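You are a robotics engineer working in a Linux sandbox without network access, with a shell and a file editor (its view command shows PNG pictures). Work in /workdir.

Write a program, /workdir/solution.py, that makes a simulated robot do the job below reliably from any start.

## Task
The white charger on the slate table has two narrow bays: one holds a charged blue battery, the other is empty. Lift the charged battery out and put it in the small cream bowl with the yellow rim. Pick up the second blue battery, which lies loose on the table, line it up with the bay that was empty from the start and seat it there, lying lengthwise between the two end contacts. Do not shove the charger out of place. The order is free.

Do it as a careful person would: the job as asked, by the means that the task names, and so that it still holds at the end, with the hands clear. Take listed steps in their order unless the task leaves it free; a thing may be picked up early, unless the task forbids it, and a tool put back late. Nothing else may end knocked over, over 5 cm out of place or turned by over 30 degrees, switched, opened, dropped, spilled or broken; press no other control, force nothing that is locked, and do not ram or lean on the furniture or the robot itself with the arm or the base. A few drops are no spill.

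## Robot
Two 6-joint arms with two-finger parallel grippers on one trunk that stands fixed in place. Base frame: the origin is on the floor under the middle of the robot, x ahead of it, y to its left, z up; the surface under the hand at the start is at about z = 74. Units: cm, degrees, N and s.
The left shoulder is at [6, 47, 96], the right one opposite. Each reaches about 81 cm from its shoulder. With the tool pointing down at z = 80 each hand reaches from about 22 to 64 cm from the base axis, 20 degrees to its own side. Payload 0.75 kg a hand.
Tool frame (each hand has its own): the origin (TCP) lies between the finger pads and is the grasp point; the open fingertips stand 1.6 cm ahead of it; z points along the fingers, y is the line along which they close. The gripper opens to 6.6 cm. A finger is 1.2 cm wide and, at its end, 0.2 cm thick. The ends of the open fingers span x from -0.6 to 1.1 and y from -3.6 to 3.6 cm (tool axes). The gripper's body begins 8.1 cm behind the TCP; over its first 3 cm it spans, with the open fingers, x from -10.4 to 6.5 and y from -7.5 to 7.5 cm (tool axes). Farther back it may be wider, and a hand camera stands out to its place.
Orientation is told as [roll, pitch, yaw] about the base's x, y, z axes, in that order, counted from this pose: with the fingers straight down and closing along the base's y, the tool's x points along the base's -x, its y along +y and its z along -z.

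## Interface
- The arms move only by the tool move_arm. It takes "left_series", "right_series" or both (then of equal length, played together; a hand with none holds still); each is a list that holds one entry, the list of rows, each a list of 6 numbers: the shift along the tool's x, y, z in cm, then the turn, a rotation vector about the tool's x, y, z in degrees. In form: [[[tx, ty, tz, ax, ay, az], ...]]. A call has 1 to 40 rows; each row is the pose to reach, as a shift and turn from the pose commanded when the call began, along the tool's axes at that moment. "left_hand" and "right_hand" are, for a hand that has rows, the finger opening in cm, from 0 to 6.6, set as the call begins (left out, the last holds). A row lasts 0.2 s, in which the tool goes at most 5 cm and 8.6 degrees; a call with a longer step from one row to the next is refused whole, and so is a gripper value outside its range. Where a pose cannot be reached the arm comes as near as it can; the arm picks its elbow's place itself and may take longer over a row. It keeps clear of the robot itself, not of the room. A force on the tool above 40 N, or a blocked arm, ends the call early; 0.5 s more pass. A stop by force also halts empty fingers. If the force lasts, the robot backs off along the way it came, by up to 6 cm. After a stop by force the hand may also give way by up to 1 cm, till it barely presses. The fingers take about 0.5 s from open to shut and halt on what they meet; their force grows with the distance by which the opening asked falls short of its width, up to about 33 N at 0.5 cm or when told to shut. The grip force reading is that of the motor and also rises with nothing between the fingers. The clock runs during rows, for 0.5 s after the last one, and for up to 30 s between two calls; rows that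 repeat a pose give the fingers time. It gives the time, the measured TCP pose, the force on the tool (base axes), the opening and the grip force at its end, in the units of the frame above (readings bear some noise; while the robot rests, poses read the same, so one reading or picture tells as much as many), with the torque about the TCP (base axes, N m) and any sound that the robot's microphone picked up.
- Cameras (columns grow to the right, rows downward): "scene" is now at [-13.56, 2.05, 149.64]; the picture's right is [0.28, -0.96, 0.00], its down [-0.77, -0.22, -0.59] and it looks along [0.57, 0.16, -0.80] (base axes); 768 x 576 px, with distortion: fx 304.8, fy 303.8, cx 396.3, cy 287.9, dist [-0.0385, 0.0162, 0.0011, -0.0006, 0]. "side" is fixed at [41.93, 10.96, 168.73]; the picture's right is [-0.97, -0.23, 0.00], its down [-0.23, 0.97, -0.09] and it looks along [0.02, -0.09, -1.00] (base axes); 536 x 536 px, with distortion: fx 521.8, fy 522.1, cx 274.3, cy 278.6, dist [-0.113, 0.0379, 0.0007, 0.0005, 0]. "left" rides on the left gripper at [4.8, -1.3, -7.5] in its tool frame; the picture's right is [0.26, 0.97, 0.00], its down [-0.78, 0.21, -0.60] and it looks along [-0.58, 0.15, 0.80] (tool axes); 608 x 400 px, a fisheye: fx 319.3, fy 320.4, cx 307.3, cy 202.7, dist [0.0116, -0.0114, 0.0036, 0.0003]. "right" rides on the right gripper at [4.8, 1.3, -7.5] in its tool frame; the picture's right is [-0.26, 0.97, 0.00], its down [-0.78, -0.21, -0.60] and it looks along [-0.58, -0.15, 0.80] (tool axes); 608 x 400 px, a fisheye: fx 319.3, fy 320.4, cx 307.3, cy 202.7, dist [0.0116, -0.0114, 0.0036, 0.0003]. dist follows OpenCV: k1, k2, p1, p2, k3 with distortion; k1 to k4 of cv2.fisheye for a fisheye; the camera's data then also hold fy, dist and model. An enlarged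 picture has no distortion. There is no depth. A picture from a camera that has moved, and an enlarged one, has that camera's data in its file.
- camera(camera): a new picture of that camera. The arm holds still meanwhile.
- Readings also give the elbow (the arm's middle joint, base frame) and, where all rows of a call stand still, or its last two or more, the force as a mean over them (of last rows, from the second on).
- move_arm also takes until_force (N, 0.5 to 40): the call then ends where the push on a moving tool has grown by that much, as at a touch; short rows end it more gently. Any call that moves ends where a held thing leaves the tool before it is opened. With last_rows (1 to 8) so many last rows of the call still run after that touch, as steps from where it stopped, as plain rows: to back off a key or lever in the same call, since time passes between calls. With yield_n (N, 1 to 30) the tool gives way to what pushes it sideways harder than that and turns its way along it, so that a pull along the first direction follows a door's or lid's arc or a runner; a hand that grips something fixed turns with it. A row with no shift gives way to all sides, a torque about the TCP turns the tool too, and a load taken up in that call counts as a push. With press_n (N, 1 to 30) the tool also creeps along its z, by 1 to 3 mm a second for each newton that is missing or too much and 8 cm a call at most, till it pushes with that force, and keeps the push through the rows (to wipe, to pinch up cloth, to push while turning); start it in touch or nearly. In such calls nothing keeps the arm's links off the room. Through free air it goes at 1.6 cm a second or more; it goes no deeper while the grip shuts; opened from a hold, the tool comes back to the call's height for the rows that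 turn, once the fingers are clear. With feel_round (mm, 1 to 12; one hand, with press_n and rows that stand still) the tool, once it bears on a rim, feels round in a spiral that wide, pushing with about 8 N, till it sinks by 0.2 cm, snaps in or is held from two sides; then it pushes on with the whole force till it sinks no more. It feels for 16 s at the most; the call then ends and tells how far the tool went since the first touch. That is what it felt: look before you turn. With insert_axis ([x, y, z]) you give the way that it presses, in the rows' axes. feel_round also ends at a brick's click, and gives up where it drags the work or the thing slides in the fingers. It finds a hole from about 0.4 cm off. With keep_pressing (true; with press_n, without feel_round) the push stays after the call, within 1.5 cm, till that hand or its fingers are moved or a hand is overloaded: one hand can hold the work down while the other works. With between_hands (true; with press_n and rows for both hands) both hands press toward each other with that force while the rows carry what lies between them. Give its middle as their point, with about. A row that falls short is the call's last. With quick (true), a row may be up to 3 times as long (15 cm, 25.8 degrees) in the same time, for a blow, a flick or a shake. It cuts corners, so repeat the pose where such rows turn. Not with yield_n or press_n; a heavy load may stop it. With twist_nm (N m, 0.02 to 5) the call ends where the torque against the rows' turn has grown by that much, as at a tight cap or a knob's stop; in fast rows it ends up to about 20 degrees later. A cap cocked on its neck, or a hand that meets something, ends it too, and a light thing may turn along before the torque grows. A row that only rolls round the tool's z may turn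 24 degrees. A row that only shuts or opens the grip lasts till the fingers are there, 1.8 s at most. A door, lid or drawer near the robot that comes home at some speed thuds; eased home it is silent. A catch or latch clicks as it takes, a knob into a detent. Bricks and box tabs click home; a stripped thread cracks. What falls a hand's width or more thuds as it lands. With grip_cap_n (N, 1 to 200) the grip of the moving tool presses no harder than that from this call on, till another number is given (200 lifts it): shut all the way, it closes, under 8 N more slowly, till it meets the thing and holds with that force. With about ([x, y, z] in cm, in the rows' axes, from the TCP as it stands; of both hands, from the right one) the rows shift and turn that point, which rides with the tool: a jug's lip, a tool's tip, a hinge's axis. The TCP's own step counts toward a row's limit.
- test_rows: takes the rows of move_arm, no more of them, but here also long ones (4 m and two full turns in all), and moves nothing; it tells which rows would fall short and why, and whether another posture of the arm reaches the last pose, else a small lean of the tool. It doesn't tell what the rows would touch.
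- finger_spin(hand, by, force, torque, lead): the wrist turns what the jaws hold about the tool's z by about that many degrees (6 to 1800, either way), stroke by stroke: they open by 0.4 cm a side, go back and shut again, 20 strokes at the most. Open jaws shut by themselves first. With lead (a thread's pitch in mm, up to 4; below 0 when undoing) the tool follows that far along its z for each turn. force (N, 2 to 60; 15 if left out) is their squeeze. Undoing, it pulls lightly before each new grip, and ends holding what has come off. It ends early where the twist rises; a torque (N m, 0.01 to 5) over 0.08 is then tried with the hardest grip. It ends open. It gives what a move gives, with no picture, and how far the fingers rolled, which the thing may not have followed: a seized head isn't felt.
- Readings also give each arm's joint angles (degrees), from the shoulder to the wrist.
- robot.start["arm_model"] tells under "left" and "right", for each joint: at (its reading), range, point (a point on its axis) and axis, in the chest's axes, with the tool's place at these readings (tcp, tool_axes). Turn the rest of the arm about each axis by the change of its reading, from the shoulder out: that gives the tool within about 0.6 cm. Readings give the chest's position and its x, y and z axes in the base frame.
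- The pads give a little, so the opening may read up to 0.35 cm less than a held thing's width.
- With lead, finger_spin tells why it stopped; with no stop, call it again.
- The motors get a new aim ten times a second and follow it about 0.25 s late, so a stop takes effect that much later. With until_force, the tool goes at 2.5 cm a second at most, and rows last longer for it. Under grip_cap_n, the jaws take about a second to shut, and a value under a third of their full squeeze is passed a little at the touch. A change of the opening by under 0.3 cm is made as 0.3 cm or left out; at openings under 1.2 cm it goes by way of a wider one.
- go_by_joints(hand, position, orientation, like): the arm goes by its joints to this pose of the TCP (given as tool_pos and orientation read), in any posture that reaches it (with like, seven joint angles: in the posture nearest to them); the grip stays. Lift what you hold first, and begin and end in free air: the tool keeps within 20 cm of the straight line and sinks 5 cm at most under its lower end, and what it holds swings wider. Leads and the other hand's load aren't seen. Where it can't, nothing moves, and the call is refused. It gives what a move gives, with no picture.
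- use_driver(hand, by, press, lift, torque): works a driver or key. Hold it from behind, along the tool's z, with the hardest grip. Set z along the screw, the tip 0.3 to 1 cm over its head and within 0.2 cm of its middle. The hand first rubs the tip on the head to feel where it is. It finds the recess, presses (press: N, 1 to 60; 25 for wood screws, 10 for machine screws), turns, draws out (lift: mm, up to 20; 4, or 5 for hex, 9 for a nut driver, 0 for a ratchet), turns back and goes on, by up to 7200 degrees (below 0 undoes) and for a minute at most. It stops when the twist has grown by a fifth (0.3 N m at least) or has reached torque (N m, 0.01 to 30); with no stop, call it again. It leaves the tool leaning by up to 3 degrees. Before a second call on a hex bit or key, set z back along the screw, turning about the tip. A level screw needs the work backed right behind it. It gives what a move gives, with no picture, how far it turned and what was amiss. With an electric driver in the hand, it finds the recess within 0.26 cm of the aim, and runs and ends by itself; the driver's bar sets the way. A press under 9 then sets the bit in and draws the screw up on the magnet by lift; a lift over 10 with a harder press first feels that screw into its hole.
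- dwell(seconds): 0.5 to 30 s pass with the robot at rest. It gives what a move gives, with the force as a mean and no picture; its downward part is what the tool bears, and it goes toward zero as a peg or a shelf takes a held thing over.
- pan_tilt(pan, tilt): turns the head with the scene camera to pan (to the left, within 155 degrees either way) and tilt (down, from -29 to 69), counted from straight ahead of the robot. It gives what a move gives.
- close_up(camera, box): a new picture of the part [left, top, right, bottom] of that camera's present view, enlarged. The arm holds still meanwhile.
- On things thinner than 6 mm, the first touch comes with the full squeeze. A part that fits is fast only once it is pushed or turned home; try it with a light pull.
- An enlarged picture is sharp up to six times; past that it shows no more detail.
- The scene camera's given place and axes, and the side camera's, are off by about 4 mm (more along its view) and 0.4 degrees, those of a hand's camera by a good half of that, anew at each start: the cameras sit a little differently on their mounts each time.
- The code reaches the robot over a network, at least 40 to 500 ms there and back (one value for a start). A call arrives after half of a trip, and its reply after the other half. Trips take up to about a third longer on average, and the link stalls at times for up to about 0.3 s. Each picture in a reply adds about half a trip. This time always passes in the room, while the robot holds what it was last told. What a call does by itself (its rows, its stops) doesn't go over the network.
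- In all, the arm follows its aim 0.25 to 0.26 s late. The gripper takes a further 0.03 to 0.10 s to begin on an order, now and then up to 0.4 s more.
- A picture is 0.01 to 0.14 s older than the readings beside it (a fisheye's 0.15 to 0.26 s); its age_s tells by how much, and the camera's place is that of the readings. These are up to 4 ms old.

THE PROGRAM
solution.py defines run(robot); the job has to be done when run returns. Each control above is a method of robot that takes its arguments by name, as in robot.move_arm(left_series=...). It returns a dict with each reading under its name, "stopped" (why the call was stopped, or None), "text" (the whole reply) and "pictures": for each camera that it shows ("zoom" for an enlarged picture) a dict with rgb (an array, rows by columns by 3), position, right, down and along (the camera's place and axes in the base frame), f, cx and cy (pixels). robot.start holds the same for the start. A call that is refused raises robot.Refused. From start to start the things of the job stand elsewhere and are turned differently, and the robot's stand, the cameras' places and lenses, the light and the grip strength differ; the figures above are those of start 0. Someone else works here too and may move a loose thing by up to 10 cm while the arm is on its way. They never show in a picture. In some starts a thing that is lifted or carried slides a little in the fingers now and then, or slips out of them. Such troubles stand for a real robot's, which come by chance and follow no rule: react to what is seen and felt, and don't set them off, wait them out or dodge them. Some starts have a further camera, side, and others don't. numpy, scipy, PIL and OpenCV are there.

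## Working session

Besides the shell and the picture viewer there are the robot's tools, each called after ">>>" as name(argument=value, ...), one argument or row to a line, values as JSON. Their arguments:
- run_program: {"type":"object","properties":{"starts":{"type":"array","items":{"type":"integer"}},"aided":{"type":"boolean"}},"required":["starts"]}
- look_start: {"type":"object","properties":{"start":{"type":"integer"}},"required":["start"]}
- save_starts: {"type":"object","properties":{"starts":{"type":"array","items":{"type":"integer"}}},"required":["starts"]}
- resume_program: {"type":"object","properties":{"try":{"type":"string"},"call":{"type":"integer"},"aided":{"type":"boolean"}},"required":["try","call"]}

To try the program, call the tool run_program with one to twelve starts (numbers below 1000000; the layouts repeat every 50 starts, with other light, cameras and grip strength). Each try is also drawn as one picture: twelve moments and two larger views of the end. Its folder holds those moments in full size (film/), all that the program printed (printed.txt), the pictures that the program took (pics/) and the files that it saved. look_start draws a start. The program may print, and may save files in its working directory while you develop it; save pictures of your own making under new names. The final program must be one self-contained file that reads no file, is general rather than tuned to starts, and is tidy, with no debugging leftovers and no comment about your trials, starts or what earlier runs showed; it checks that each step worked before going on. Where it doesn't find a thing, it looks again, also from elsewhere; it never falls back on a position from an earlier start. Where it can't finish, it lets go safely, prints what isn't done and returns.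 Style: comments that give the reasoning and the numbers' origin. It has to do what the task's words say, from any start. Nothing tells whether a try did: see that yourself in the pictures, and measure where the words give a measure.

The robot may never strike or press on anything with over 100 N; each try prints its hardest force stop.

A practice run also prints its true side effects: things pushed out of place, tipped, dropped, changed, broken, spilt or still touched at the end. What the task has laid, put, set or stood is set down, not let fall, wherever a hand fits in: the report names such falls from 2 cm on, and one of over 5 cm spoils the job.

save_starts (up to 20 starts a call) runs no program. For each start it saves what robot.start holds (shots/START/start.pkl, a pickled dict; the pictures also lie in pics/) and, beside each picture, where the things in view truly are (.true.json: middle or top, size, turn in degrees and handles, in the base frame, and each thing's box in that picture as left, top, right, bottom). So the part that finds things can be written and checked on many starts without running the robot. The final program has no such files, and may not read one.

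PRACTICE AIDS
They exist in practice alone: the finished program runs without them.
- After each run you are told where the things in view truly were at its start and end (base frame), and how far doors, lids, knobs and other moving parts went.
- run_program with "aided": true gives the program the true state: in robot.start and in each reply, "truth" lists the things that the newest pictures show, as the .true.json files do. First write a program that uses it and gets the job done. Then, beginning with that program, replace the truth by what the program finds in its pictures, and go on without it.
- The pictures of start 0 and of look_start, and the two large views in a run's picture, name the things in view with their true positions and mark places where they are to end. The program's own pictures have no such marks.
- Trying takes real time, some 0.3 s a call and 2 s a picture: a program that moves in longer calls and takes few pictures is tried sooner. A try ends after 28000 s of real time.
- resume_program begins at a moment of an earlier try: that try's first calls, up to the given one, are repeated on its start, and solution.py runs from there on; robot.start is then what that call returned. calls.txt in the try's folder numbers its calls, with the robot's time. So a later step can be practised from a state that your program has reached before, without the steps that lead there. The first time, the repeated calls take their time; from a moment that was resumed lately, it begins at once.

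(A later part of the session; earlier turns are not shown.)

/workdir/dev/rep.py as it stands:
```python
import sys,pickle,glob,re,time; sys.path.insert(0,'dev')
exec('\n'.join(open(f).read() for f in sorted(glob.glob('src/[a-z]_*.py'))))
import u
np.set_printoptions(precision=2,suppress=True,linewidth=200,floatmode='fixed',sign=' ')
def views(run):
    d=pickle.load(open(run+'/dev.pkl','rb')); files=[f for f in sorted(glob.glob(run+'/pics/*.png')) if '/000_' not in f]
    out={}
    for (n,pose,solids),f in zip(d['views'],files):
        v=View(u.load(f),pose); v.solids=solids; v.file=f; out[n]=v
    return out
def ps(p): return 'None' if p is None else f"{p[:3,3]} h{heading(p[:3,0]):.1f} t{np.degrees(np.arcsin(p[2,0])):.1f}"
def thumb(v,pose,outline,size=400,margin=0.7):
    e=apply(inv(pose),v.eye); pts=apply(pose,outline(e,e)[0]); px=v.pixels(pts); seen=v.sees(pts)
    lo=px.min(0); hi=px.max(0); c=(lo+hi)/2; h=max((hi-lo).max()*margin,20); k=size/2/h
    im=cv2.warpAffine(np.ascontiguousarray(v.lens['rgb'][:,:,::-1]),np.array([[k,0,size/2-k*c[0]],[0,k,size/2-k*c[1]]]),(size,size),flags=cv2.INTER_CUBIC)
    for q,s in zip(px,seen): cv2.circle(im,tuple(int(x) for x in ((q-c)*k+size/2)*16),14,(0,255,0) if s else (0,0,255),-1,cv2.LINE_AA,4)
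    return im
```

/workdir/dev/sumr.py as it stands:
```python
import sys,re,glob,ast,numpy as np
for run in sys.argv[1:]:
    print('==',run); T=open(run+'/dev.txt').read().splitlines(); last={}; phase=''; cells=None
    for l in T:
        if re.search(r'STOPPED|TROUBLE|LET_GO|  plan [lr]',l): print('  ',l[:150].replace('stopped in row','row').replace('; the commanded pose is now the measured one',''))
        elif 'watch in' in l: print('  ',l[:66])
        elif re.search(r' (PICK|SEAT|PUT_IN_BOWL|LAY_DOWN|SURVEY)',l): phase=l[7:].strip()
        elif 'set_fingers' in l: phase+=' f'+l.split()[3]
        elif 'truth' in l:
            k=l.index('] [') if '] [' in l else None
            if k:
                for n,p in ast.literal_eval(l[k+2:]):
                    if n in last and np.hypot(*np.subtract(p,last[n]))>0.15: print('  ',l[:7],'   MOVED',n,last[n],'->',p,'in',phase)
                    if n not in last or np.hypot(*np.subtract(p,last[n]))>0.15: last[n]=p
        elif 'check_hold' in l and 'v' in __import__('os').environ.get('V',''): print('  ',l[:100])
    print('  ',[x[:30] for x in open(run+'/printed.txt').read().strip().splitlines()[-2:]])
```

```bash
cd /workdir && python3 dev/sumr.py runs/018_start{36,0,4,14,38,39,18,25,2,34,35,37} | cut -c1-150
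```

```text
== runs/018_start36
     17.4   plan right grip axis [-0.82  0.00  0.57] pitch 35 roll -10 
     66.8   watch in bay frame [-0.24  0.35  3.17] h1.9 t0.7 held [ 0
     70.3   watch in bay frame [ 0.17  0.14  2.03] h-0.3 t0.8 held [ 
     73.4   watch in bay frame [-0.16 -0.21  0.30] h-0.1 t-1.0 held [
     78.8   plan right grip axis [-0.77  0.00  0.64] pitch 40 roll 0 
    108.2 STOPPED row 5 (right hand): the held thing left the tool
    108.2 LET_GO charged right
    109.2 TROUBLE Trouble('the right arm was stopped: row 5 (right hand): the held thing left the tool; the commanded pose is now the measured
    190.7   plan left grip axis [-0.94  0.00  0.34] pitch 20 roll -5 
    210.2     MOVED bowl [35.2, 16.3] -> [34.2, 23.9] in PICK loose left f2.23
    210.2 LET_GO loose left
    210.2 TROUBLE Trouble('the cell is not where it was expected')
   ['NOT DONE: the loose cell seate', 'NOT DONE: the charged cell in ']
== runs/018_start0
     18.7   plan right grip axis [ 0.82 -0.00 -0.57] pitch 35 roll 0 
     35.7 LET_GO loose right
     35.7 TROUBLE Trouble('the cell is not where it was expected')
     55.3   plan right grip axis [-0.77  0.00  0.64] pitch 40 roll 0 
     99.2   watch in bay frame [-0.50  0.46  3.71] h2.1 t5.4 held [ 0
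    103.2   watch in bay frame [ 0.08  0.16  2.00] h-2.2 t-4.0 held [
    107.1   watch in bay frame [ 0.23  0.32  2.62] h0.3 t0.5 held [ 0
    110.0 LET_GO loose right
    140.4 TROUBLE Trouble('the held cell cannot be made out')
    159.9   plan right grip axis [-0.82  0.00  0.57] pitch 35 roll 0 
    204.6   watch in bay frame [-0.53  0.27  3.42] h1.4 t-0.4 held [ 
    210.0   watch in bay frame [ 0.23  0.31  2.25] h-0.3 t1.5 held [ 
    213.0   watch in bay frame [-0.03 -0.00  0.87] h-1.1 t1.1 held [ 
    218.4   plan right grip axis [-0.82  0.00  0.57] pitch 35 roll 0 
    268.1   plan left grip axis [ 1.00 -0.00 -0.09] pitch 5 roll 0 
   ['Done: the loose cell seated in', 'Done: the charged cell in the ']
== runs/018_start4
     17.3   plan right grip axis [-0.77  0.00  0.64] pitch 40 roll -5 
     51.9 STOPPED row 15 (right hand): the held thing left the tool
     51.9 LET_GO loose right
     52.8 TROUBLE Trouble('the right arm was stopped: row 15 (right hand): the held thing left the tool; the commanded pose is now the measure
     72.1   plan right grip axis [-0.82  0.00  0.57] pitch 35 roll -5 
    105.4   watch in bay frame [-0.10 -0.03  3.55] h-0.0 t-0.4 held [
    108.9   watch in bay frame [ 0.17  0.20  2.16] h0.1 t0.5 held [ 0
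    111.3   watch in bay frame [-0.04 -0.08  0.92] h-0.0 t2.3 held [ 
    116.7   plan right grip axis [-0.71  0.00  0.71] pitch 45 roll 0 
    142.0     MOVED rger [49.7, 0.0] -> [49.7, 0.2] in PICK charged right f1.9 f0
    169.0   plan left grip axis [ 1.00 -0.00 -0.09] pitch 5 roll 0 
   ['Done: the loose cell seated in', 'Done: the charged cell in the ']
== runs/018_start14
     20.2   plan right grip axis [ 0.82 -0.00 -0.57] pitch 35 roll -5 
     40.9 LET_GO loose right
     40.9 TROUBLE Trouble('the cell is not where it was expected')
     59.8   plan right grip axis [ 0.77 -0.00 -0.64] pitch 40 roll 0 
     96.1   watch in bay frame [-0.43  0.37  3.60] h-179.2 t-1.1 held
    102.0   watch in bay frame [ 0.17  0.26  2.06] h-180.0 t-1.4 held
    105.2   watch in bay frame [-0.04 -0.09  0.58] h179.5 t-1.9 held 
    112.3   plan right grip axis [-0.77  0.00  0.64] pitch 40 roll 0 
    151.3     MOVED rger [49.7, 0.0] -> [49.7, 0.2] in PICK charged right f1.9 f0
    179.5   plan left grip axis [ 1.00 -0.00 -0.09] pitch 5 roll 0 
   ['Done: the loose cell seated in', 'Done: the charged cell in the ']
== runs/018_start38
     20.9 TROUBLE Trouble('there is not one cell in a bay and one on the table')
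     35.5   plan right grip axis [-0.97  0.00  0.26] pitch 15 roll -5 
     60.1   plan right grip axis [-0.97  0.00  0.26] pitch 15 roll 0 
     94.0   watch in bay frame [-0.43  0.27  3.37] h-0.5 t-0.1 held [
    102.8   watch in bay frame [ 0.26  0.20  1.99] h0.0 t1.3 held [ 0
    106.8   watch in bay frame [-0.06 -0.03  0.52] h0.3 t0.2 held [ 0
    114.3   plan right grip axis [-0.97  0.00  0.26] pitch 15 roll 0 
    142.4     MOVED rger [49.6, -10.0] -> [49.7, -9.8] in PICK charged right f1.9 f0
   ['Done: the loose cell seated in', 'Done: the charged cell in the ']
== runs/018_start39
     19.4   plan right grip axis [-0.94  0.00  0.34] pitch 20 roll 10 
     40.5 LET_GO loose right
     40.5 TROUBLE Trouble('the cell is not where it was expected')
     63.2   plan right grip axis [ 0.97 -0.00 -0.26] pitch 15 roll 0 
     92.6   watch in bay frame [-0.20  0.23  3.90] h178.9 t2.8 held [
     98.5   watch in bay frame [ 0.15  0.35  1.94] h-178.8 t0.9 held 
    101.7   watch in bay frame [-0.05  0.15  0.92] h179.2 t1.2 held [
    107.6   plan right grip axis [-0.94  0.00  0.34] pitch 20 roll 0 
   ['Done: the loose cell seated in', 'Done: the charged cell in the ']
== runs/018_start18
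     20.9   plan right grip axis [ 0.91 -0.00 -0.42] pitch 25 roll 0 
     65.0   watch in bay frame [-0.21 -0.07  3.45] h-178.8 t2.1 held 
     69.6   watch in bay frame [ 0.14  0.21  1.99] h-179.7 t-0.5 held
     73.3   watch in bay frame [-0.12 -0.09  0.71] h179.7 t-0.3 held 
     80.8     MOVED rger [49.7, 0.0] -> [49.6, -0.4] in SEAT loose right f2.23
     80.8   plan right grip axis [-0.77  0.00  0.64] pitch 40 roll 0 
    145.1   plan left grip axis [ 1.00 -0.00 -0.09] pitch 5 roll 0 
   ['Done: the loose cell seated in', 'Done: the charged cell in the ']
== runs/018_start25
     17.9   plan right grip axis [-0.77  0.00  0.64] pitch 40 roll -5 
     64.2   watch in bay frame [ 0.22 -0.24  3.38] h1.0 t0.5 held [ 0
     69.6   watch in bay frame [ 0.19  0.30  2.22] h-1.4 t-0.4 held [
     72.7   watch in bay frame [ 0.01 -0.03  0.96] h-1.4 t-0.1 held [
     79.2   plan right grip axis [-0.77  0.00  0.64] pitch 40 roll 0 
    106.9     MOVED rger [49.7, 0.0] -> [49.7, 0.2] in PICK charged right f1.9 f0
    122.0   plan left grip axis [-1.00  0.00  0.09] pitch 5 roll 0 
   ['Done: the loose cell seated in', 'Done: the charged cell in the ']
== runs/018_start2
     19.8   plan right grip axis [-0.77  0.00  0.64] pitch 40 roll 0 
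     65.4   watch in bay frame [-0.11  0.08  3.49] h1.3 t2.0 held [ 0
     71.2   watch in bay frame [ 0.26  0.25  2.16] h-1.6 t-1.9 held [
     75.2   watch in bay frame [ 0.19  0.19  2.15] h0.1 t-1.9 held [ 
     78.6   watch in bay frame [-0.09 -0.16  0.56] h-0.6 t-2.1 held [
     85.0     MOVED rger [54.6, -5.0] -> [54.6, -5.2] in SEAT loose right f2.23
     85.0   plan right grip axis [-0.94  0.00  0.34] pitch 20 roll 2 
   ['Done: the loose cell seated in', 'Done: the charged cell in the ']
== runs/018_start34
     17.5   plan right grip axis [-0.87  0.00  0.50] pitch 30 roll 0 
     56.3   watch in bay frame [ 0.01  0.16  3.48] h0.2 t0.9 held [ 0
     59.6   watch in bay frame [ 0.13  0.19  1.90] h-1.6 t-0.4 held [
     65.4   watch in bay frame [ 0.23  0.21  2.00] h0.7 t-0.2 held [ 
     68.0   watch in bay frame [ 0.02 -0.07  0.56] h0.2 t-0.4 held [ 
     73.1   plan right grip axis [-0.87  0.00  0.50] pitch 30 roll 0 
     96.9     MOVED rger [44.7, 0.0] -> [44.7, 0.2] in PICK charged right f1.9 f0
    110.5   plan left grip axis [-1.00  0.00  0.09] pitch 5 roll 0 
   ['Done: the loose cell seated in', 'Done: the charged cell in the ']
== runs/018_start35
     18.2   plan right grip axis [-0.97  0.00  0.26] pitch 15 roll 5 
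     57.8   watch in bay frame [-0.24 -0.04  3.41] h-0.9 t-0.3 held [
     61.6   watch in bay frame [ 0.22  0.24  1.90] h-0.0 t0.1 held [ 
     64.5   watch in bay frame [-0.04  0.02  0.84] h0.5 t-0.5 held [ 
     70.3   plan right grip axis [-0.97  0.00  0.26] pitch 15 roll 0 
    112.7   plan left grip axis [-0.98  0.00  0.17] pitch 10 roll 0 
   ['Done: the loose cell seated in', 'Done: the charged cell in the ']
== runs/018_start37
     17.2   plan right grip axis [-0.94  0.00  0.34] pitch 20 roll 5 
     61.0   watch in bay frame [-0.07  0.28  3.48] h-0.2 t1.3 held [-
     66.0   watch in bay frame [ 0.19  0.28  2.33] h0.4 t-0.3 held [-
     68.9   watch in bay frame [-0.03 -0.10  0.66] h-0.2 t-0.7 held [
     74.5   plan right grip axis [-0.97  0.00  0.26] pitch 15 roll 0 
    120.9   plan left grip axis [ 1.00 -0.00 -0.09] pitch 5 roll 0 
   ['Done: the loose cell seated in', 'Done: the charged cell in the ']
```

```bash
cd /workdir && grep -n "" runs/018_start36/dev.txt | sed -n '/PICK charged/,$p' | grep -v "fit#.*charger" | cut -c1-230 | head -120
```

```text
142:  87.1 PICK charged right
143:  88.0   set_fingers right 1.9 -> 1.85 F 0.0 
144:  90.7   travel right to [48.60 -1.95 81.42] err [ 0.04  0.03  0.18  0.21 -0.09  0.08] q [ 56  48  69 -43  50  86] 
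145:  90.7       truth [([51.2, -2.1, 76.7], -90.0, 9), ([51.1, 2.1, 76.7], -89.0, 2)] [('bowl', [35.2, 16.3]), ('rger', [49.6, 0.0])]
147:  90.7   correct right by [ 0.02 -0.03  0.03  0.26  0.04  0.12] off [ 0.44  0.03 -0.06 -2.42 -1.23 -1.98] shift [ 0.13  0.46 -0.01] 
148:  90.7     fit#50 cell 47/83 [51.96 -2.09 76.72] h0.6 t-0.0 moved [-0.11 -0.12 -0.00  0.00  0.00  0.91]
149:  90.7     fit#50 cell 45/83 [51.97 -2.17 76.72] h-1.5 t-0.0 moved [-0.10  0.04 -0.00 -0.00  0.00 -1.19]
150:  90.7       truth [([51.2, -2.1, 76.7], -90.0, 9), ([51.1, 2.1, 76.7], -89.0, 2)] [('bowl', [35.2, 16.3]), ('rger', [49.6, 0.0])]
151:  90.7     bowl#51 [ 35.50  16.25  74.00] h0.0 t0.0
152:  95.2   move right err [-0.15  0.07  0.02  0.05  0.13  0.16] 
153:  95.2       truth [([51.2, -2.1, 76.7], -90.0, 9), ([51.1, 2.1, 76.7], -89.0, 2)] [('bowl', [35.2, 16.3]), ('rger', [49.6, 0.0])]
155:  95.2     fit#53 cell 55/83 [52.00 -2.19 76.72] h-0.8 t0.0 moved [ 0.03 -0.10  0.00  0.00 -0.01 -1.44]
156:  95.2     fit#53 cell 55/83 [51.99 -2.19 76.72] h-0.9 t0.0 moved [ 0.03 -0.10  0.00 -0.00 -0.01  3.46]
157:  97.6   move right err [ 0.03 -0.03  0.13  0.17  0.00 -0.21] 
158:  97.6       truth [([51.2, -2.1, 76.7], -90.0, 9), ([51.1, 2.1, 76.7], -89.0, 2)] [('bowl', [35.2, 16.3]), ('rger', [49.6, 0.0])]
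160:  97.6     fit#55 cell 60/82 [52.00 -2.22 76.72] h-0.9 t0.0 moved [ 0.01 -0.03  0.00 -0.00 -0.01 -0.04]
161:  97.6     fit#55 cell 60/82 [52.00 -2.22 76.72] h-0.9 t0.0 moved [ 0.01 -0.03  0.00 -0.00 -0.01 -0.04]
162: 100.5   inch right S err [-0.09 -0.08  0.00  0.09  0.31 -0.29] dz 0.27 F [-13.30 -19.00   8.10] 
163: 100.5       truth [([51.2, -2.1, 76.7], -90.0, 9), ([51.1, 2.1, 76.7], -89.0, 2)] [('bowl', [35.2, 16.3]), ('rger', [49.6, 0.0])]
165: 100.5   correct right by [-0.03  0.05 -0.01 -0.05 -0.14  0.13] off [ 0.48  0.05 -0.05 -2.63 -1.29 -1.93] shift [ 0.09  0.48 -0.02] 
166: 100.5     fit#57 cell 46/83 [51.95 -2.12 76.72] h0.0 t0.0 moved [-0.06  0.10 -0.00 -0.00  0.01  0.86]
167: 100.5     fit#57 cell 46/83 [51.95 -2.12 76.72] h0.0 t0.0 moved [-0.06 -0.15 -0.00 -0.00  0.01  0.87]
168: 102.0   set_fingers right 0 -> 1.28 F 32.9 
169: 104.7   inch right SW err [-0.14 -0.04  0.03 -0.15  0.32 -0.03] dz 0.03 F [ 3.90  4.90 -9.20] 
170: 104.7       truth [([51.2, -2.3, 78.9], -90.0, 6), ([51.1, 2.2, 76.7], -89.0, 8)] [('bowl', [35.2, 16.3]), ('rger', [49.6, 0.1])]
172: 104.7     fit#60 cell 55/82 [52.11 -2.26 78.84] h1.2 t0.3 moved [ 0.25 -0.02 -0.11  0.00 -0.55  1.17]
173: 104.7     fit#60 cell 55/82 [52.11 -2.26 78.84] h1.2 t0.3 moved [ 0.25 -0.02 -0.11  0.00 -0.55  1.17]
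174: 104.7   check_hold held [ 0.27 -0.01  0.15] axis [-0.77  0.04  0.63] open 1.28 
175: 104.7 LAY_DOWN charged right
176: 104.7       truth [([51.2, -2.2, 79.0], -90.0, 6), ([51.1, 2.2, 76.7], -89.0, 8)] [('bowl', [35.2, 16.3]), ('rger', [49.6, 0.1])]
177: 104.7     bowl#61 [ 35.50  16.25  74.00] h0.0 t0.0
178: 108.2 STOPPED stopped in row 5 (right hand): the held thing left the tool; the commanded pose is now the measured one
179: 108.2 LET_GO charged right
180: 109.2   set_fingers right 2.23 -> 2.2 F 0.0 
181: 109.2 TROUBLE Trouble('the right arm was stopped: stopped in row 5 (right hand): the held thing left the tool; the commanded pose is now the measured one')
182: 109.2 SURVEY
183: 116.3   travel right to [ 36.00 -36.00 104.00] err [-0.05 -0.02  0.67  1.58 -1.10  0.22] q [18 -9 99  4 89 20] 
184: 117.2       truth [([50.8, 0.3, 76.7], -88.0, 82), ([51.1, 2.2, 76.7], -89.0, 8)] [('bowl', [35.2, 16.3])]
193: 117.2     bowl#67 [ 35.50  16.25  74.00] h0.0 t0.0
194: 123.9   travel left to [ 52.62  13.50  91.13] err [ 0.11 -0.01 -0.02  0.00 -0.18  0.19] q [ 26  36  69  33  65 -76] 
195: 123.9       truth [([50.8, 0.3, 76.7], -88.0, 82), ([51.1, 2.2, 76.7], -89.0, 8)] [('bowl', [35.2, 16.3]), ('rger', [49.6, 0.1])]
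197: 123.9   correct left by [-0.01 -0.00 -0.01 -0.06 -0.13 -0.04] off [-0.14  0.00 -0.05  0.18 -1.56 -0.01] shift [ 0.19  0.03 -0.01] 
198: 123.9     cells#69 ['[ 51.50   1.37  76.72] h-28.0 t0.0 L0.60']
199: 123.9     fit#69 cell 15/75 [ 51.56   1.34  76.72] h-25.4 t0.0 moved [ 0.06 -0.04  0.00 -0.00 -0.00  2.57]
200: 123.9     fit#69 cell 37/76 [ 51.60   0.25  76.71] h-5.1 t0.0 moved [ 0.01 -0.23 -0.00 -0.00 -0.00 12.92]
201: 123.9     cells#67 ['[ 54.82   0.97  74.72] h120.0 t0.0 L0.57']
202: 130.2   travel left to [  36.00   36.00  104.00] err [ 0.02  0.11  0.06 -0.06 -0.25 -0.04] q [20 -8 99  0 90 20] 
203: 130.2       truth [([50.8, 0.3, 76.7], -88.0, 82), ([51.1, 2.2, 76.7], -89.0, 8)] [('bowl', [35.2, 16.3])]
204: 130.2     cells#71 ['[ 54.47   0.26  74.72] h120.0 t0.0 L0.51']
205: 133.8   travel left to [ 28.00  26.00  94.00] err [ 0.09 -0.05  0.01 -0.06 -0.14 -0.15] q [ 44  -6 118   0  70  43] 
206: 133.8       truth [([50.8, 0.3, 76.7], -88.0, 82), ([51.1, 2.2, 76.7], -89.0, 8)] [('bowl', [35.2, 16.3]), ('rger', [49.6, 0.1])]
207: 133.8     cells#73 []
208: 137.9   travel left to [ 30.00   6.00  94.00] err [-0.06 -0.06  0.09  0.16  0.26 -0.11] q [ 60  25  74   0  82  59] 
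209: 137.9       truth [([50.8, 0.3, 76.7], -88.0, 82), ([51.1, 2.2, 76.7], -89.0, 8)] [('bowl', [35.2, 16.3]), ('rger', [49.6, 0.1])]
210: 137.9     cells#75 ['[ 53.81   1.90  74.72] h0.0 t0.0 L0.76', '[53.50 -0.10 74.72] h0.0 t0.0 L0.75']
211: 142.4   travel left to [ 46.00  14.00  94.00] err [ 0.00  0.02 -0.09  0.27 -0.17  0.04] q [ 40  35  58   0  88   0] 
212: 142.4       truth [([50.8, 0.3, 76.7], -88.0, 82), ([51.1, 2.2, 76.7], -89.0, 8)] [('bowl', [35.2, 16.3]), ('rger', [49.6, 0.1])]
213: 142.4     cells#77 ['[ 53.50   1.15  74.72] h-76.0 t0.0 L0.52']
214: 146.1   travel left to [ 54.00  28.00  94.00] err [ 0.09  0.06  0.02 -0.02  0.16 -0.04] q [ 22  35  59   0  88   2] 
215: 146.1       truth [([50.8, 0.3, 76.7], -88.0, 82), ([51.1, 2.2, 76.7], -89.0, 8)] [('bowl', [35.2, 16.3]), ('rger', [49.6, 0.1])]
216: 146.1     cells#79 ['[51.82 -0.53 74.72] h-28.0 t0.0 L0.54']
217: 153.0   travel left to [ 46.00  22.00  94.00] err [ 0.08  0.04  0.06 -0.05 -0.21  0.14] q [ 33  24  77   0  81 -97] 
218: 153.0       truth [([50.8, 0.3, 76.7], -88.0, 82), ([51.1, 2.2, 76.7], -89.0, 8)] [('bowl', [35.2, 16.3]), ('rger', [49.6, 0.1])]
219: 153.0     cells#81 ['[ 33.30  21.74  74.72] h180.0 t0.0 L0.56']
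220: 160.7   travel left to [  36.00   36.00  104.00] err [-0.09 -0.03  0.08 -0.05  0.07  0.16] q [20 -7 99  0 90 20] 
221: 164.0   travel right to [ 28.00 -26.00  94.00] err [-0.01 -0.08  0.13 -0.09 -0.40 -0.03] q [ 42  -7 118   2  70  45] 
222: 164.0       truth [([50.8, 0.3, 76.7], -88.0, 82), ([51.1, 2.2, 76.7], -89.0, 8)] [('bowl', [35.2, 16.3]), ('rger', [49.6, 0.1])]
223: 164.0     cells#84 []
224: 168.1   travel right to [30.00 -6.00 94.00] err [ 0.05  0.08  0.01  0.25  0.00 -0.08] q [ 59  24  76   3  81  61] 
225: 168.1       truth [([50.8, 0.3, 76.7], -88.0, 82), ([51.1, 2.2, 76.7], -89.0, 8)] [('bowl', [35.2, 16.3]), ('rger', [49.6, 0.1])]
226: 168.1     cells#86 []
227: 172.5   travel right to [ 46.00 -14.00  94.00] err [ 0.05 -0.03  0.03 -0.23 -0.24 -0.03] q [ 39  34  59   2  88   1] 
228: 172.5       truth [([50.8, 0.3, 76.7], -88.0, 82), ([51.1, 2.2, 76.7], -89.0, 8)] [('bowl', [35.2, 16.3]), ('rger', [49.6, 0.1])]
229: 172.5     cells#88 []
230: 176.1   travel right to [ 54.00 -28.00  94.00] err [ 0.00  0.12 -0.01  0.14  0.12 -0.06] q [ 21  34  59   3  88   3] 
231: 176.1       truth [([50.8, 0.3, 76.7], -88.0, 82), ([51.1, 2.2, 76.7], -89.0, 8)] [('bowl', [35.2, 16.3]), ('rger', [49.6, 0.1])]
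232: 176.1     cells#90 ['[ 51.96   4.22  74.72] h-12.0 t0.0 L0.54']
233: 182.8   travel right to [ 46.00 -22.00  94.00] err [ 0.20 -0.04 -0.07 -0.02 -0.12  0.07] q [ 31  23  77   2  80 -96] 
234: 182.8       truth [([50.8, 0.3, 76.7], -88.0, 82), ([51.1, 2.2, 76.7], -89.0, 8)] [('bowl', [35.2, 16.3]), ('rger', [49.6, 0.1])]
235: 182.8     cells#92 []
236: 190.7   travel right to [ 36.00 -36.00 104.00] err [-0.05  0.07 -0.01  0.23 -0.17  0.15] q [ 19  -8 100   3  89  21] 
237: 190.7   survey charger [ 50.45   0.02  76.00] h0.2 t0.0 bowl [ 35.50  16.25  74.00] h0.0 t0.0 loose [ 33.55  21.83  75.22] h180.0 t0.0 charged [50.26 -1.90 80.78] h9.9 t-7.5 missing {'charged'} (3.1s)
238: 190.7 CARRY loose
239: 190.7   plan left grip axis [-0.94  0.00  0.34] pitch 20 roll -5 
240: 196.9   travel right to [ 52.71 -13.21  90.70] err [-0.05 -0.01  0.02  0.09 -0.01  0.05] q [ 25  36  69  36  65 -75] 
241: 196.9       truth [([50.8, 0.3, 76.7], -88.0, 82), ([51.1, 2.2, 76.7], -89.0, 8)] [('bowl', [35.2, 16.3]), ('rger', [49.6, 0.1])]
243: 196.9   correct right by [-0.01 -0.16 -0.07 -0.20  0.40 -0.01] off [ 0.41  0.07 -0.07 -2.75 -0.90 -1.71] shift [ 0.28  0.49 -0.01] 
244: 196.9 PICK loose left
245: 198.3   set_fingers left 2.23 -> 2.27 F 0.0 
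246: 210.2   travel left to [ 35.40  21.36  80.56] err [-0.04  0.02 -0.13 -0.05 -0.04 -0.27] q [  37   32   94    8   75 -146] 
247: 210.2       truth [([50.8, 0.3, 76.7], -88.0, 82), ([51.1, 2.2, 76.7], -89.0, 8)] [('bowl', [34.2, 23.9]), ('rger', [49.6, 0.1])]
248: 210.2     cells#99 []
249: 210.2     fit#99 cell 9/91 [ 33.18  22.21  75.68] h178.6 t2.7 moved [-0.38  0.38  0.46  0.00  2.69 -1.40]
250: 210.2     fit#99 cell 8/87 [ 32.78  22.60  75.07] h170.1 t1.7 moved [ 0.23  0.02 -0.15  0.30  1.71  0.11]
251: 210.2     fit#99 cell 10/57 [ 30.95  23.22  75.50] h-9.2 t0.3 moved [-0.32  0.41  0.29 -0.05 -0.29  0.81]
252: 210.2 LET_GO loose left
253: 210.2 TROUBLE Trouble('the cell is not where it was expected')
254: 210.2 SURVEY
255: 221.4   travel left to [  36.00   36.00  104.00] err [-0.08  0.14 -0.02  0.05  0.03 -0.34] q [20 -8 99  0 90 20] 
256: 227.1   travel right to [ 36.00 -36.00 104.00] err [ 0.09 -0.10  0.04 -0.21 -0.22 -0.43] q [ 19  -8 100   2  89  21] 
257: 227.1       truth [([50.8, 0.3, 76.7], -88.0, 82), ([51.1, 2.2, 76.7], -89.0, 8)] [('bowl', [34.2, 23.9])]
266: 227.1     bowl#103 [ 34.50  24.00  74.00] h0.0 t0.0
267: 233.8   travel right to [ 52.69 -13.21  90.70] err [ 0.02 -0.10  0.03 -0.06 -0.09  0.13] q [ 25  36  70  36  65 -76] 
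268: 233.8       truth [([50.8, 0.3, 76.7], -88.0, 82), ([51.1, 2.2, 76.7], -89.0, 8)] [('bowl', [34.2, 23.9]), ('rger', [49.6, 0.1])]
270: 233.8   correct right by [-0.03 -0.01 -0.02 -0.02  0.04 -0.06] off [ 0.42  0.07 -0.06 -2.78 -0.90 -1.62] shift [ 0.24  0.48 -0.01] 
271: 233.8     cells#105 ['[ 52.32   1.70  76.72] h-36.0 t0.0 L0.64']
272: 233.8     fit#105 cell 21/90 [ 51.79   1.58  76.72] h-36.5 t-0.0 moved [-0.52 -0.12  0.00  0.00  0.00 -0.54]
273: 233.8     fit#105 cell 23/76 [ 51.97   2.10  76.72] h-18.4 t0.0 moved [-0.24 -0.30  0.00 -0.00 -0.00  7.60]
274: 233.8     cells#103 ['[ 55.12   0.78  74.72] h112.0 t0.0 L0.58']
275: 240.2   travel right to [ 36.00 -36.00 104.00] err [-0.02 -0.13  0.06 -0.17 -0.09 -0.11] q [ 19  -8 100   3  89  21] 
276: 240.2       truth [([50.8, 0.3, 76.7], -88.0, 82), ([51.1, 2.2, 76.7], -89.0, 8)] [('bowl', [34.2, 23.9])]
277: 240.2     cells#107 ['[ 53.84   0.28  74.72] h120.0 t0.0 L0.53']
278: 243.8   travel left to [ 28.00  26.00  94.00] err [-0.05 -0.04 -0.02 -0.27 -0.08  0.02] q [ 44  -7 118   0  70  44] 
279: 243.8       truth [([50.8, 0.3, 76.7], -88.0, 82), ([51.1, 2.2, 76.7], -89.0, 8)] [('bowl', [34.2, 23.9]), ('rger', [49.6, 0.1])]
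280: 243.8     cells#109 []
281: 247.9   travel left to [ 30.00   6.00  94.00] err [ 0.00  0.07 -0.01  0.10 -0.23  0.12] q [ 60  25  75   0  82  60] 
282: 247.9       truth [([50.8, 0.3, 76.7], -88.0, 82), ([51.1, 2.2, 76.7], -89.0, 8)] [('bowl', [34.2, 23.9]), ('rger', [49.6, 0.1])]
283: 247.9     cells#111 []
284: 252.4   travel left to [ 46.00  14.00  94.00] err [-0.08  0.09 -0.04  0.04  0.02  0.06] q [ 40  35  59   0  88   0] 
285: 252.4       truth [([50.8, 0.3, 76.7], -88.0, 82), ([51.1, 2.2, 76.7], -89.0, 8)] [('bowl', [34.2, 23.9]), ('rger', [49.6, 0.1])]
```

View /workdir/runs/018_start36/film.png

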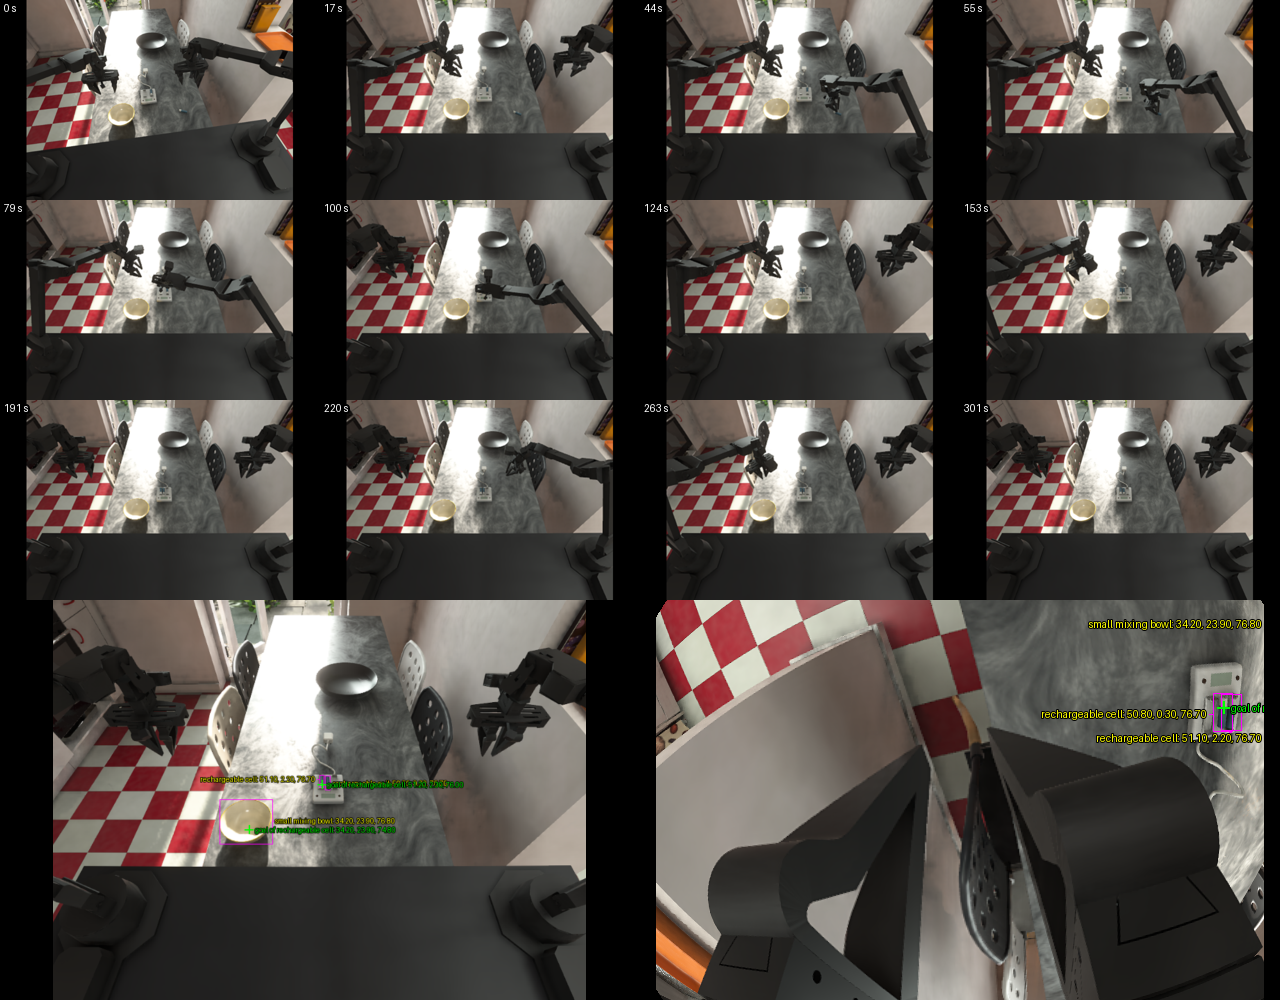

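```bash
cd /workdir && for s in 0 14 39; do echo == $s; grep -n "" runs/018_start$s/dev.txt | sed -n '/PICK loose/,/TROUBLE/p' | awk '/TROUBLE/{print; exit} {print}' | grep -v "fit#.*charger" | cut -c1-200; done; echo == 38; head -40 runs/018_start38/dev.txt | grep -v "fit#.*charger"| cut -c1-200; echo == 4; grep -n "" runs/018_start4/dev.txt | sed -n '/set_fingers right 0/,/TROUBLE/p' | head -14 | cut -c1-200; cat dev/show.py
```

```text
== 0
51:  26.5 PICK loose right
52:  28.3   set_fingers right 2.23 -> 2.27 F 0.0 
53:  31.2   travel right to [ 55.82 -20.81  79.47] err [-0.04  0.03  0.04 -0.25  0.04  0.06] q [  14   52   62   42   71 -106] 
54:  31.2       truth [([51.3, -2.1, 76.7], -90.0, 9), ([54.9, -17.5, 74.7], -171.0, 0)] [('bowl', [48.9, 20.9]), ('rger', [49.7, 0.0])]
55:  31.2     cells#17 ['[ 55.15 -18.13  74.72] h-76.0 t0.0 L0.77']
56:  31.2     fit#17 cell 96/98 [ 55.05 -17.49  74.60] h-81.4 t-0.7 moved [-0.10  0.63 -0.11  0.63  0.16 -5.39]
57:  31.2     fit#17 cell 96/98 [ 55.05 -17.49  74.60] h-81.4 t-0.7 moved [-0.10  0.63 -0.11  0.63  0.16 -5.39]
58:  31.2     fit#17 cell 59/98 [ 55.27 -18.92  74.59] h98.7 t2.9 moved [-0.20  0.47 -0.12  2.82  0.70 -5.31]
59:  31.2       truth [([51.3, -2.1, 76.7], -90.0, 9), ([54.9, -17.5, 74.7], -171.0, 0)] [('bowl', [48.9, 20.9]), ('rger', [49.7, 0.0])]
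60:  31.2     bowl#18 [ 48.75  20.75  74.00] h0.0 t0.0
61:  35.7   move right err [-0.02 -0.06 -0.17 -0.22  0.22 -0.07] 
62:  35.7       truth [([51.3, -2.1, 76.7], -90.0, 9), ([47.2, -22.9, 74.7], 170.0, 108)] [('bowl', [48.9, 20.9]), ('rger', [49.7, 0.0])]
63:  35.7     fit#20 cell 1/92 [ 55.05 -17.49  74.61] h-81.4 t-0.7 moved [-0.00  0.00  0.00  0.02  0.00  0.00]
64:  35.7     fit#20 cell 1/92 [ 55.05 -17.49  74.61] h-81.4 t-0.7 moved [-0.00  0.00  0.00  0.02  0.00  0.00]
65:  35.7 LET_GO loose right
66:  35.7 TROUBLE Trouble('the cell is not where it was expected')
== 14
51:  28.5 PICK loose right
52:  30.6   set_fingers right 2.23 -> 2.21 F 0.1 
53:  40.9   travel right to [ 54.33 -14.13  79.45] err [-0.09  0.07 -0.19  0.04 -0.03 -0.22] q [ 47  49  69 -41  58 107] 
54:  40.9       truth [([51.3, -2.1, 76.7], -90.0, 9), ([59.2, -23.6, 74.7], -127.0, 131)] [('bowl', [36.6, 18.9]), ('rger', [49.7, 0.0])]
55:  40.9     cells#18 []
56:  40.9     fit#18 cell 2/98 [ 57.08 -15.49  74.58] h144.5 t0.7 moved [-0.01  0.12 -0.13  0.42  0.58  0.51]
57:  40.9     fit#18 cell 2/98 [ 57.08 -15.49  74.58] h144.5 t0.7 moved [-0.01  0.12 -0.13  0.42  0.58  0.51]
58:  40.9     fit#18 cell 4/98 [ 56.36 -14.64  74.83] h-37.6 t-0.7 moved [ 0.33  0.22  0.12  0.43  0.60 -1.61]
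59:  40.9 LET_GO loose right
60:  40.9 TROUBLE Trouble('the cell is not where it was expected')
== 39
51:  28.1 PICK loose right
52:  30.1   set_fingers right 2.23 -> 2.26 F 0.0 
53:  36.3   travel right to [ 49.24 -26.75  80.00] err [ 0.06 -0.06 -0.05  0.02  0.03 -0.09] q [  26   52   58   -4   92 -162] 
54:  36.3       truth [([46.2, -7.1, 76.7], -90.0, 9), ([48.0, -28.7, 74.7], 89.0, 0)] [('bowl', [33.0, 12.3]), ('rger', [44.6, -5.0])]
55:  36.3     cells#17 ['[ 47.96 -28.32  74.72] h180.0 t0.0 L0.94']
56:  36.3     fit#17 cell 89/98 [ 47.81 -28.38  74.61] h179.5 t0.3 moved [-0.15 -0.07 -0.10  0.00  0.34 -0.54]
57:  36.3     fit#17 cell 89/98 [ 47.81 -28.38  74.61] h179.5 t0.3 moved [-0.15 -0.07 -0.10  0.00  0.34 -0.54]
58:  36.3     fit#17 cell 50/98 [ 46.43 -28.38  74.53] h-1.5 t-1.7 moved [-0.24 -0.06 -0.18  0.00  1.65 -1.49]
59:  36.3       truth [([46.2, -7.1, 76.7], -90.0, 9), ([48.0, -28.7, 74.7], 89.0, 0)] [('bowl', [33.0, 12.3]), ('rger', [44.6, -5.0])]
60:  36.3     bowl#18 [ 32.75  12.25  74.00] h0.0 t0.0
61:  40.5   move right err [-0.01  0.06 -0.07 -0.07 -0.01 -0.06] 
62:  40.5       truth [([46.2, -7.1, 76.7], -90.0, 9), ([57.2, -26.6, 74.7], -90.0, 92)] [('bowl', [33.0, 12.3]), ('rger', [44.6, -5.0])]
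63:  40.5     fit#20 cell 0/98 [ 47.81 -28.38  74.61] h179.5 t0.3 moved [ 0.00  0.00  0.00  0.00  0.00  0.00]
64:  40.5     fit#20 cell 0/98 [ 47.81 -28.38  74.61] h179.5 t0.3 moved [ 0.00  0.00  0.00  0.00  0.00  0.00]
65:  40.5 LET_GO loose right
66:  40.5 TROUBLE Trouble('the cell is not where it was expected')
== 38
   1.4       truth [([51.2, -12.1, 76.7], -90.0, 9), ([40.7, -30.7, 74.7], 146.0, 0)] [('bowl', [34.8, 4.9]), ('rger', [49.6, -10.0])]
   1.4       truth [([51.2, -12.1, 76.7], -90.0, 9), ([40.7, -30.7, 74.7], 146.0, 0)] [('bowl', [34.8, 4.9]), ('rger', [49.6, -10.0])]
   1.4     fit#3 finger 101/102 [ 34.31   5.67  96.82] h179.7 t0.4 moved [-0.30 -0.12  0.08  0.03 -0.01 -0.09]
   1.4       truth [([51.2, -12.1, 76.7], -90.0, 9), ([40.7, -30.7, 74.7], 146.0, 0)] [('bowl', [34.8, 4.9]), ('rger', [49.6, -10.0])]
   1.4     fit#4 finger 100/102 [ 40.25 -29.49  98.65] h-179.8 t0.6 moved [ 0.11 -0.18 -0.09 -0.08 -0.02  0.19]
   1.4 SURVEY
   8.7   travel left to [  36.00   36.00  104.00] err [-0.18 -0.09 -0.19  0.20  0.52 -0.17] q [20 -7 99  0 88 20] 
  12.8   travel right to [ 36.00 -36.00 104.00] err [-0.06 -0.04 -0.01 -0.07  0.14  0.25] q [20 -7 99  0 88 20] 
  14.0       truth [([51.2, -12.1, 76.7], -90.0, 9), ([40.7, -30.7, 74.7], 146.0, 0)] [('bowl', [34.8, 4.9]), ('rger', [49.6, -10.0])]
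  14.0     bowl#9 [ 34.50   4.50  74.00] h0.0 t0.0
  20.9   travel left to [ 47.63   3.34  90.76] err [ 0.01  0.01  0.09  0.16 -0.21  0.04] q [ 40  34  72  24  48 -47] 
  20.9       truth [([51.2, -12.1, 76.7], -90.0, 9), ([40.7, -30.7, 74.7], 146.0, 0)] [('bowl', [34.8, 4.9]), ('rger', [49.6, -10.0])]
  20.9   correct left by [-0.25 -0.71  0.82 -2.79  5.25  5.28] off [-0.49 -0.01  0.01  3.34  0.68  4.98] shift [ 0.28  0.15  0.05] 
  20.9     cells#11 ['[ 51.15 -12.61  76.72] h0.0 t0.0 L0.98']
  20.9     fit#11 cell 45/76 [ 51.14 -12.53  76.71] h7.8 t0.0 moved [-0.01  0.08 -0.00  0.00 -0.01  7.80]
  20.9     fit#11 cell 45/76 [ 51.14 -12.53  76.71] h7.8 t0.0 moved [-0.01  0.08 -0.00  0.00 -0.01  7.80]
  20.9     cells#9 ['[ 40.45 -31.20  74.72] h-124.0 t0.0 L0.99', '[ 52.65 -12.75  74.72] h0.0 t0.0 L0.93']
  20.9 TROUBLE Trouble('there is not one cell in a bay and one on the table')
  20.9 SURVEY
  28.4   travel left to [  36.00   36.00  104.00] err [-0.00  0.03 -0.07  0.04 -0.09 -0.01] q [21 -7 99 -3 87 15] 
  28.4       truth [([51.2, -12.1, 76.7], -90.0, 9), ([40.7, -30.7, 74.7], 146.0, 0)] [('bowl', [34.8, 4.9]), ('rger', [49.6, -10.0])]
== 4
73:  48.1   set_fingers right 0 -> 1.27 F 32.9 
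74:  51.9 STOPPED stopped in row 15 (right hand): the held thing left the tool; the commanded pose is now the measured one
75:  51.9 LET_GO loose right
76:  52.8   set_fingers right 2.23 -> 2.19 F 0.1 
77:  52.8 TROUBLE Trouble('the right arm was stopped: stopped in row 15 (right hand): the held thing left the tool; the commanded pose is now the measured one')
132:  93.5   set_fingers right 0 -> 1.27 F 33.3 
133:  98.8   inch right SW err [-0.20 -0.08 -0.15 -0.46  0.85 -0.27] dz -0.15 F [  2.50   0.50 -10.30] 
134:  98.8       truth [([51.3, -2.1, 76.7], -90.0, 9), ([42.4, -24.2, 76.8], -96.0, 19)] [('bowl', [34.0, 24.3]), ('rger', [49.7, 0.0])]
135:  98.8     fit#52 cell 70/98 [ 42.96 -23.66  76.49] h-5.4 t-0.9 moved [ 0.02 -0.02  0.03 -0.02 -0.19  0.14]
136:  98.8     fit#52 cell 70/98 [ 42.96 -23.66  76.49] h-5.4 t-0.9 moved [-0.22  0.00  0.03 -0.02 -0.20  0.15]
137:  98.8   check_hold held [ 0.17 -0.02 -0.31] axis [-0.82  0.00  0.58] open 1.27 
138:  98.8 SEAT loose right
139: 105.4   travel right to [ 51.92   3.06  79.98] err [-0.10 -0.14 -0.08 -0.30  0.07 -0.19] q [ 53  55  57 -34  38  79] 
140: 105.4       truth [([51.3, -2.1, 76.7], -90.0, 9), ([51.1, 2.1, 80.3], -90.0, 7)] [('bowl', [34.0, 24.3]), ('rger', [49.7, 0.0])]
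exec(open('dev/rep.py').read())
run=sys.argv[1]; V=views(run); ims=[]
for n in map(int,sys.argv[3:]):
    v=V[n]; im=np.ascontiguousarray(v.lens['rgb'][:,:,::-1]); im=cv2.resize(im,(int(im.shape[1]*520/im.shape[0]),520),interpolation=cv2.INTER_CUBIC)
    c=np.zeros((520,790,3),np.uint8); c[:,:im.shape[1]]=im[:,:790]; cv2.putText(c,f'#{n}',(3,18),0,0.7,(0,255,255),2); ims.append(c); print(n,v.file)
while len(ims)%2: ims.append(ims[0]*0)
cv2.imwrite(sys.argv[2],np.vstack([np.hstack(ims[i:i+2]) for i in range(0,len(ims),2)]))
```

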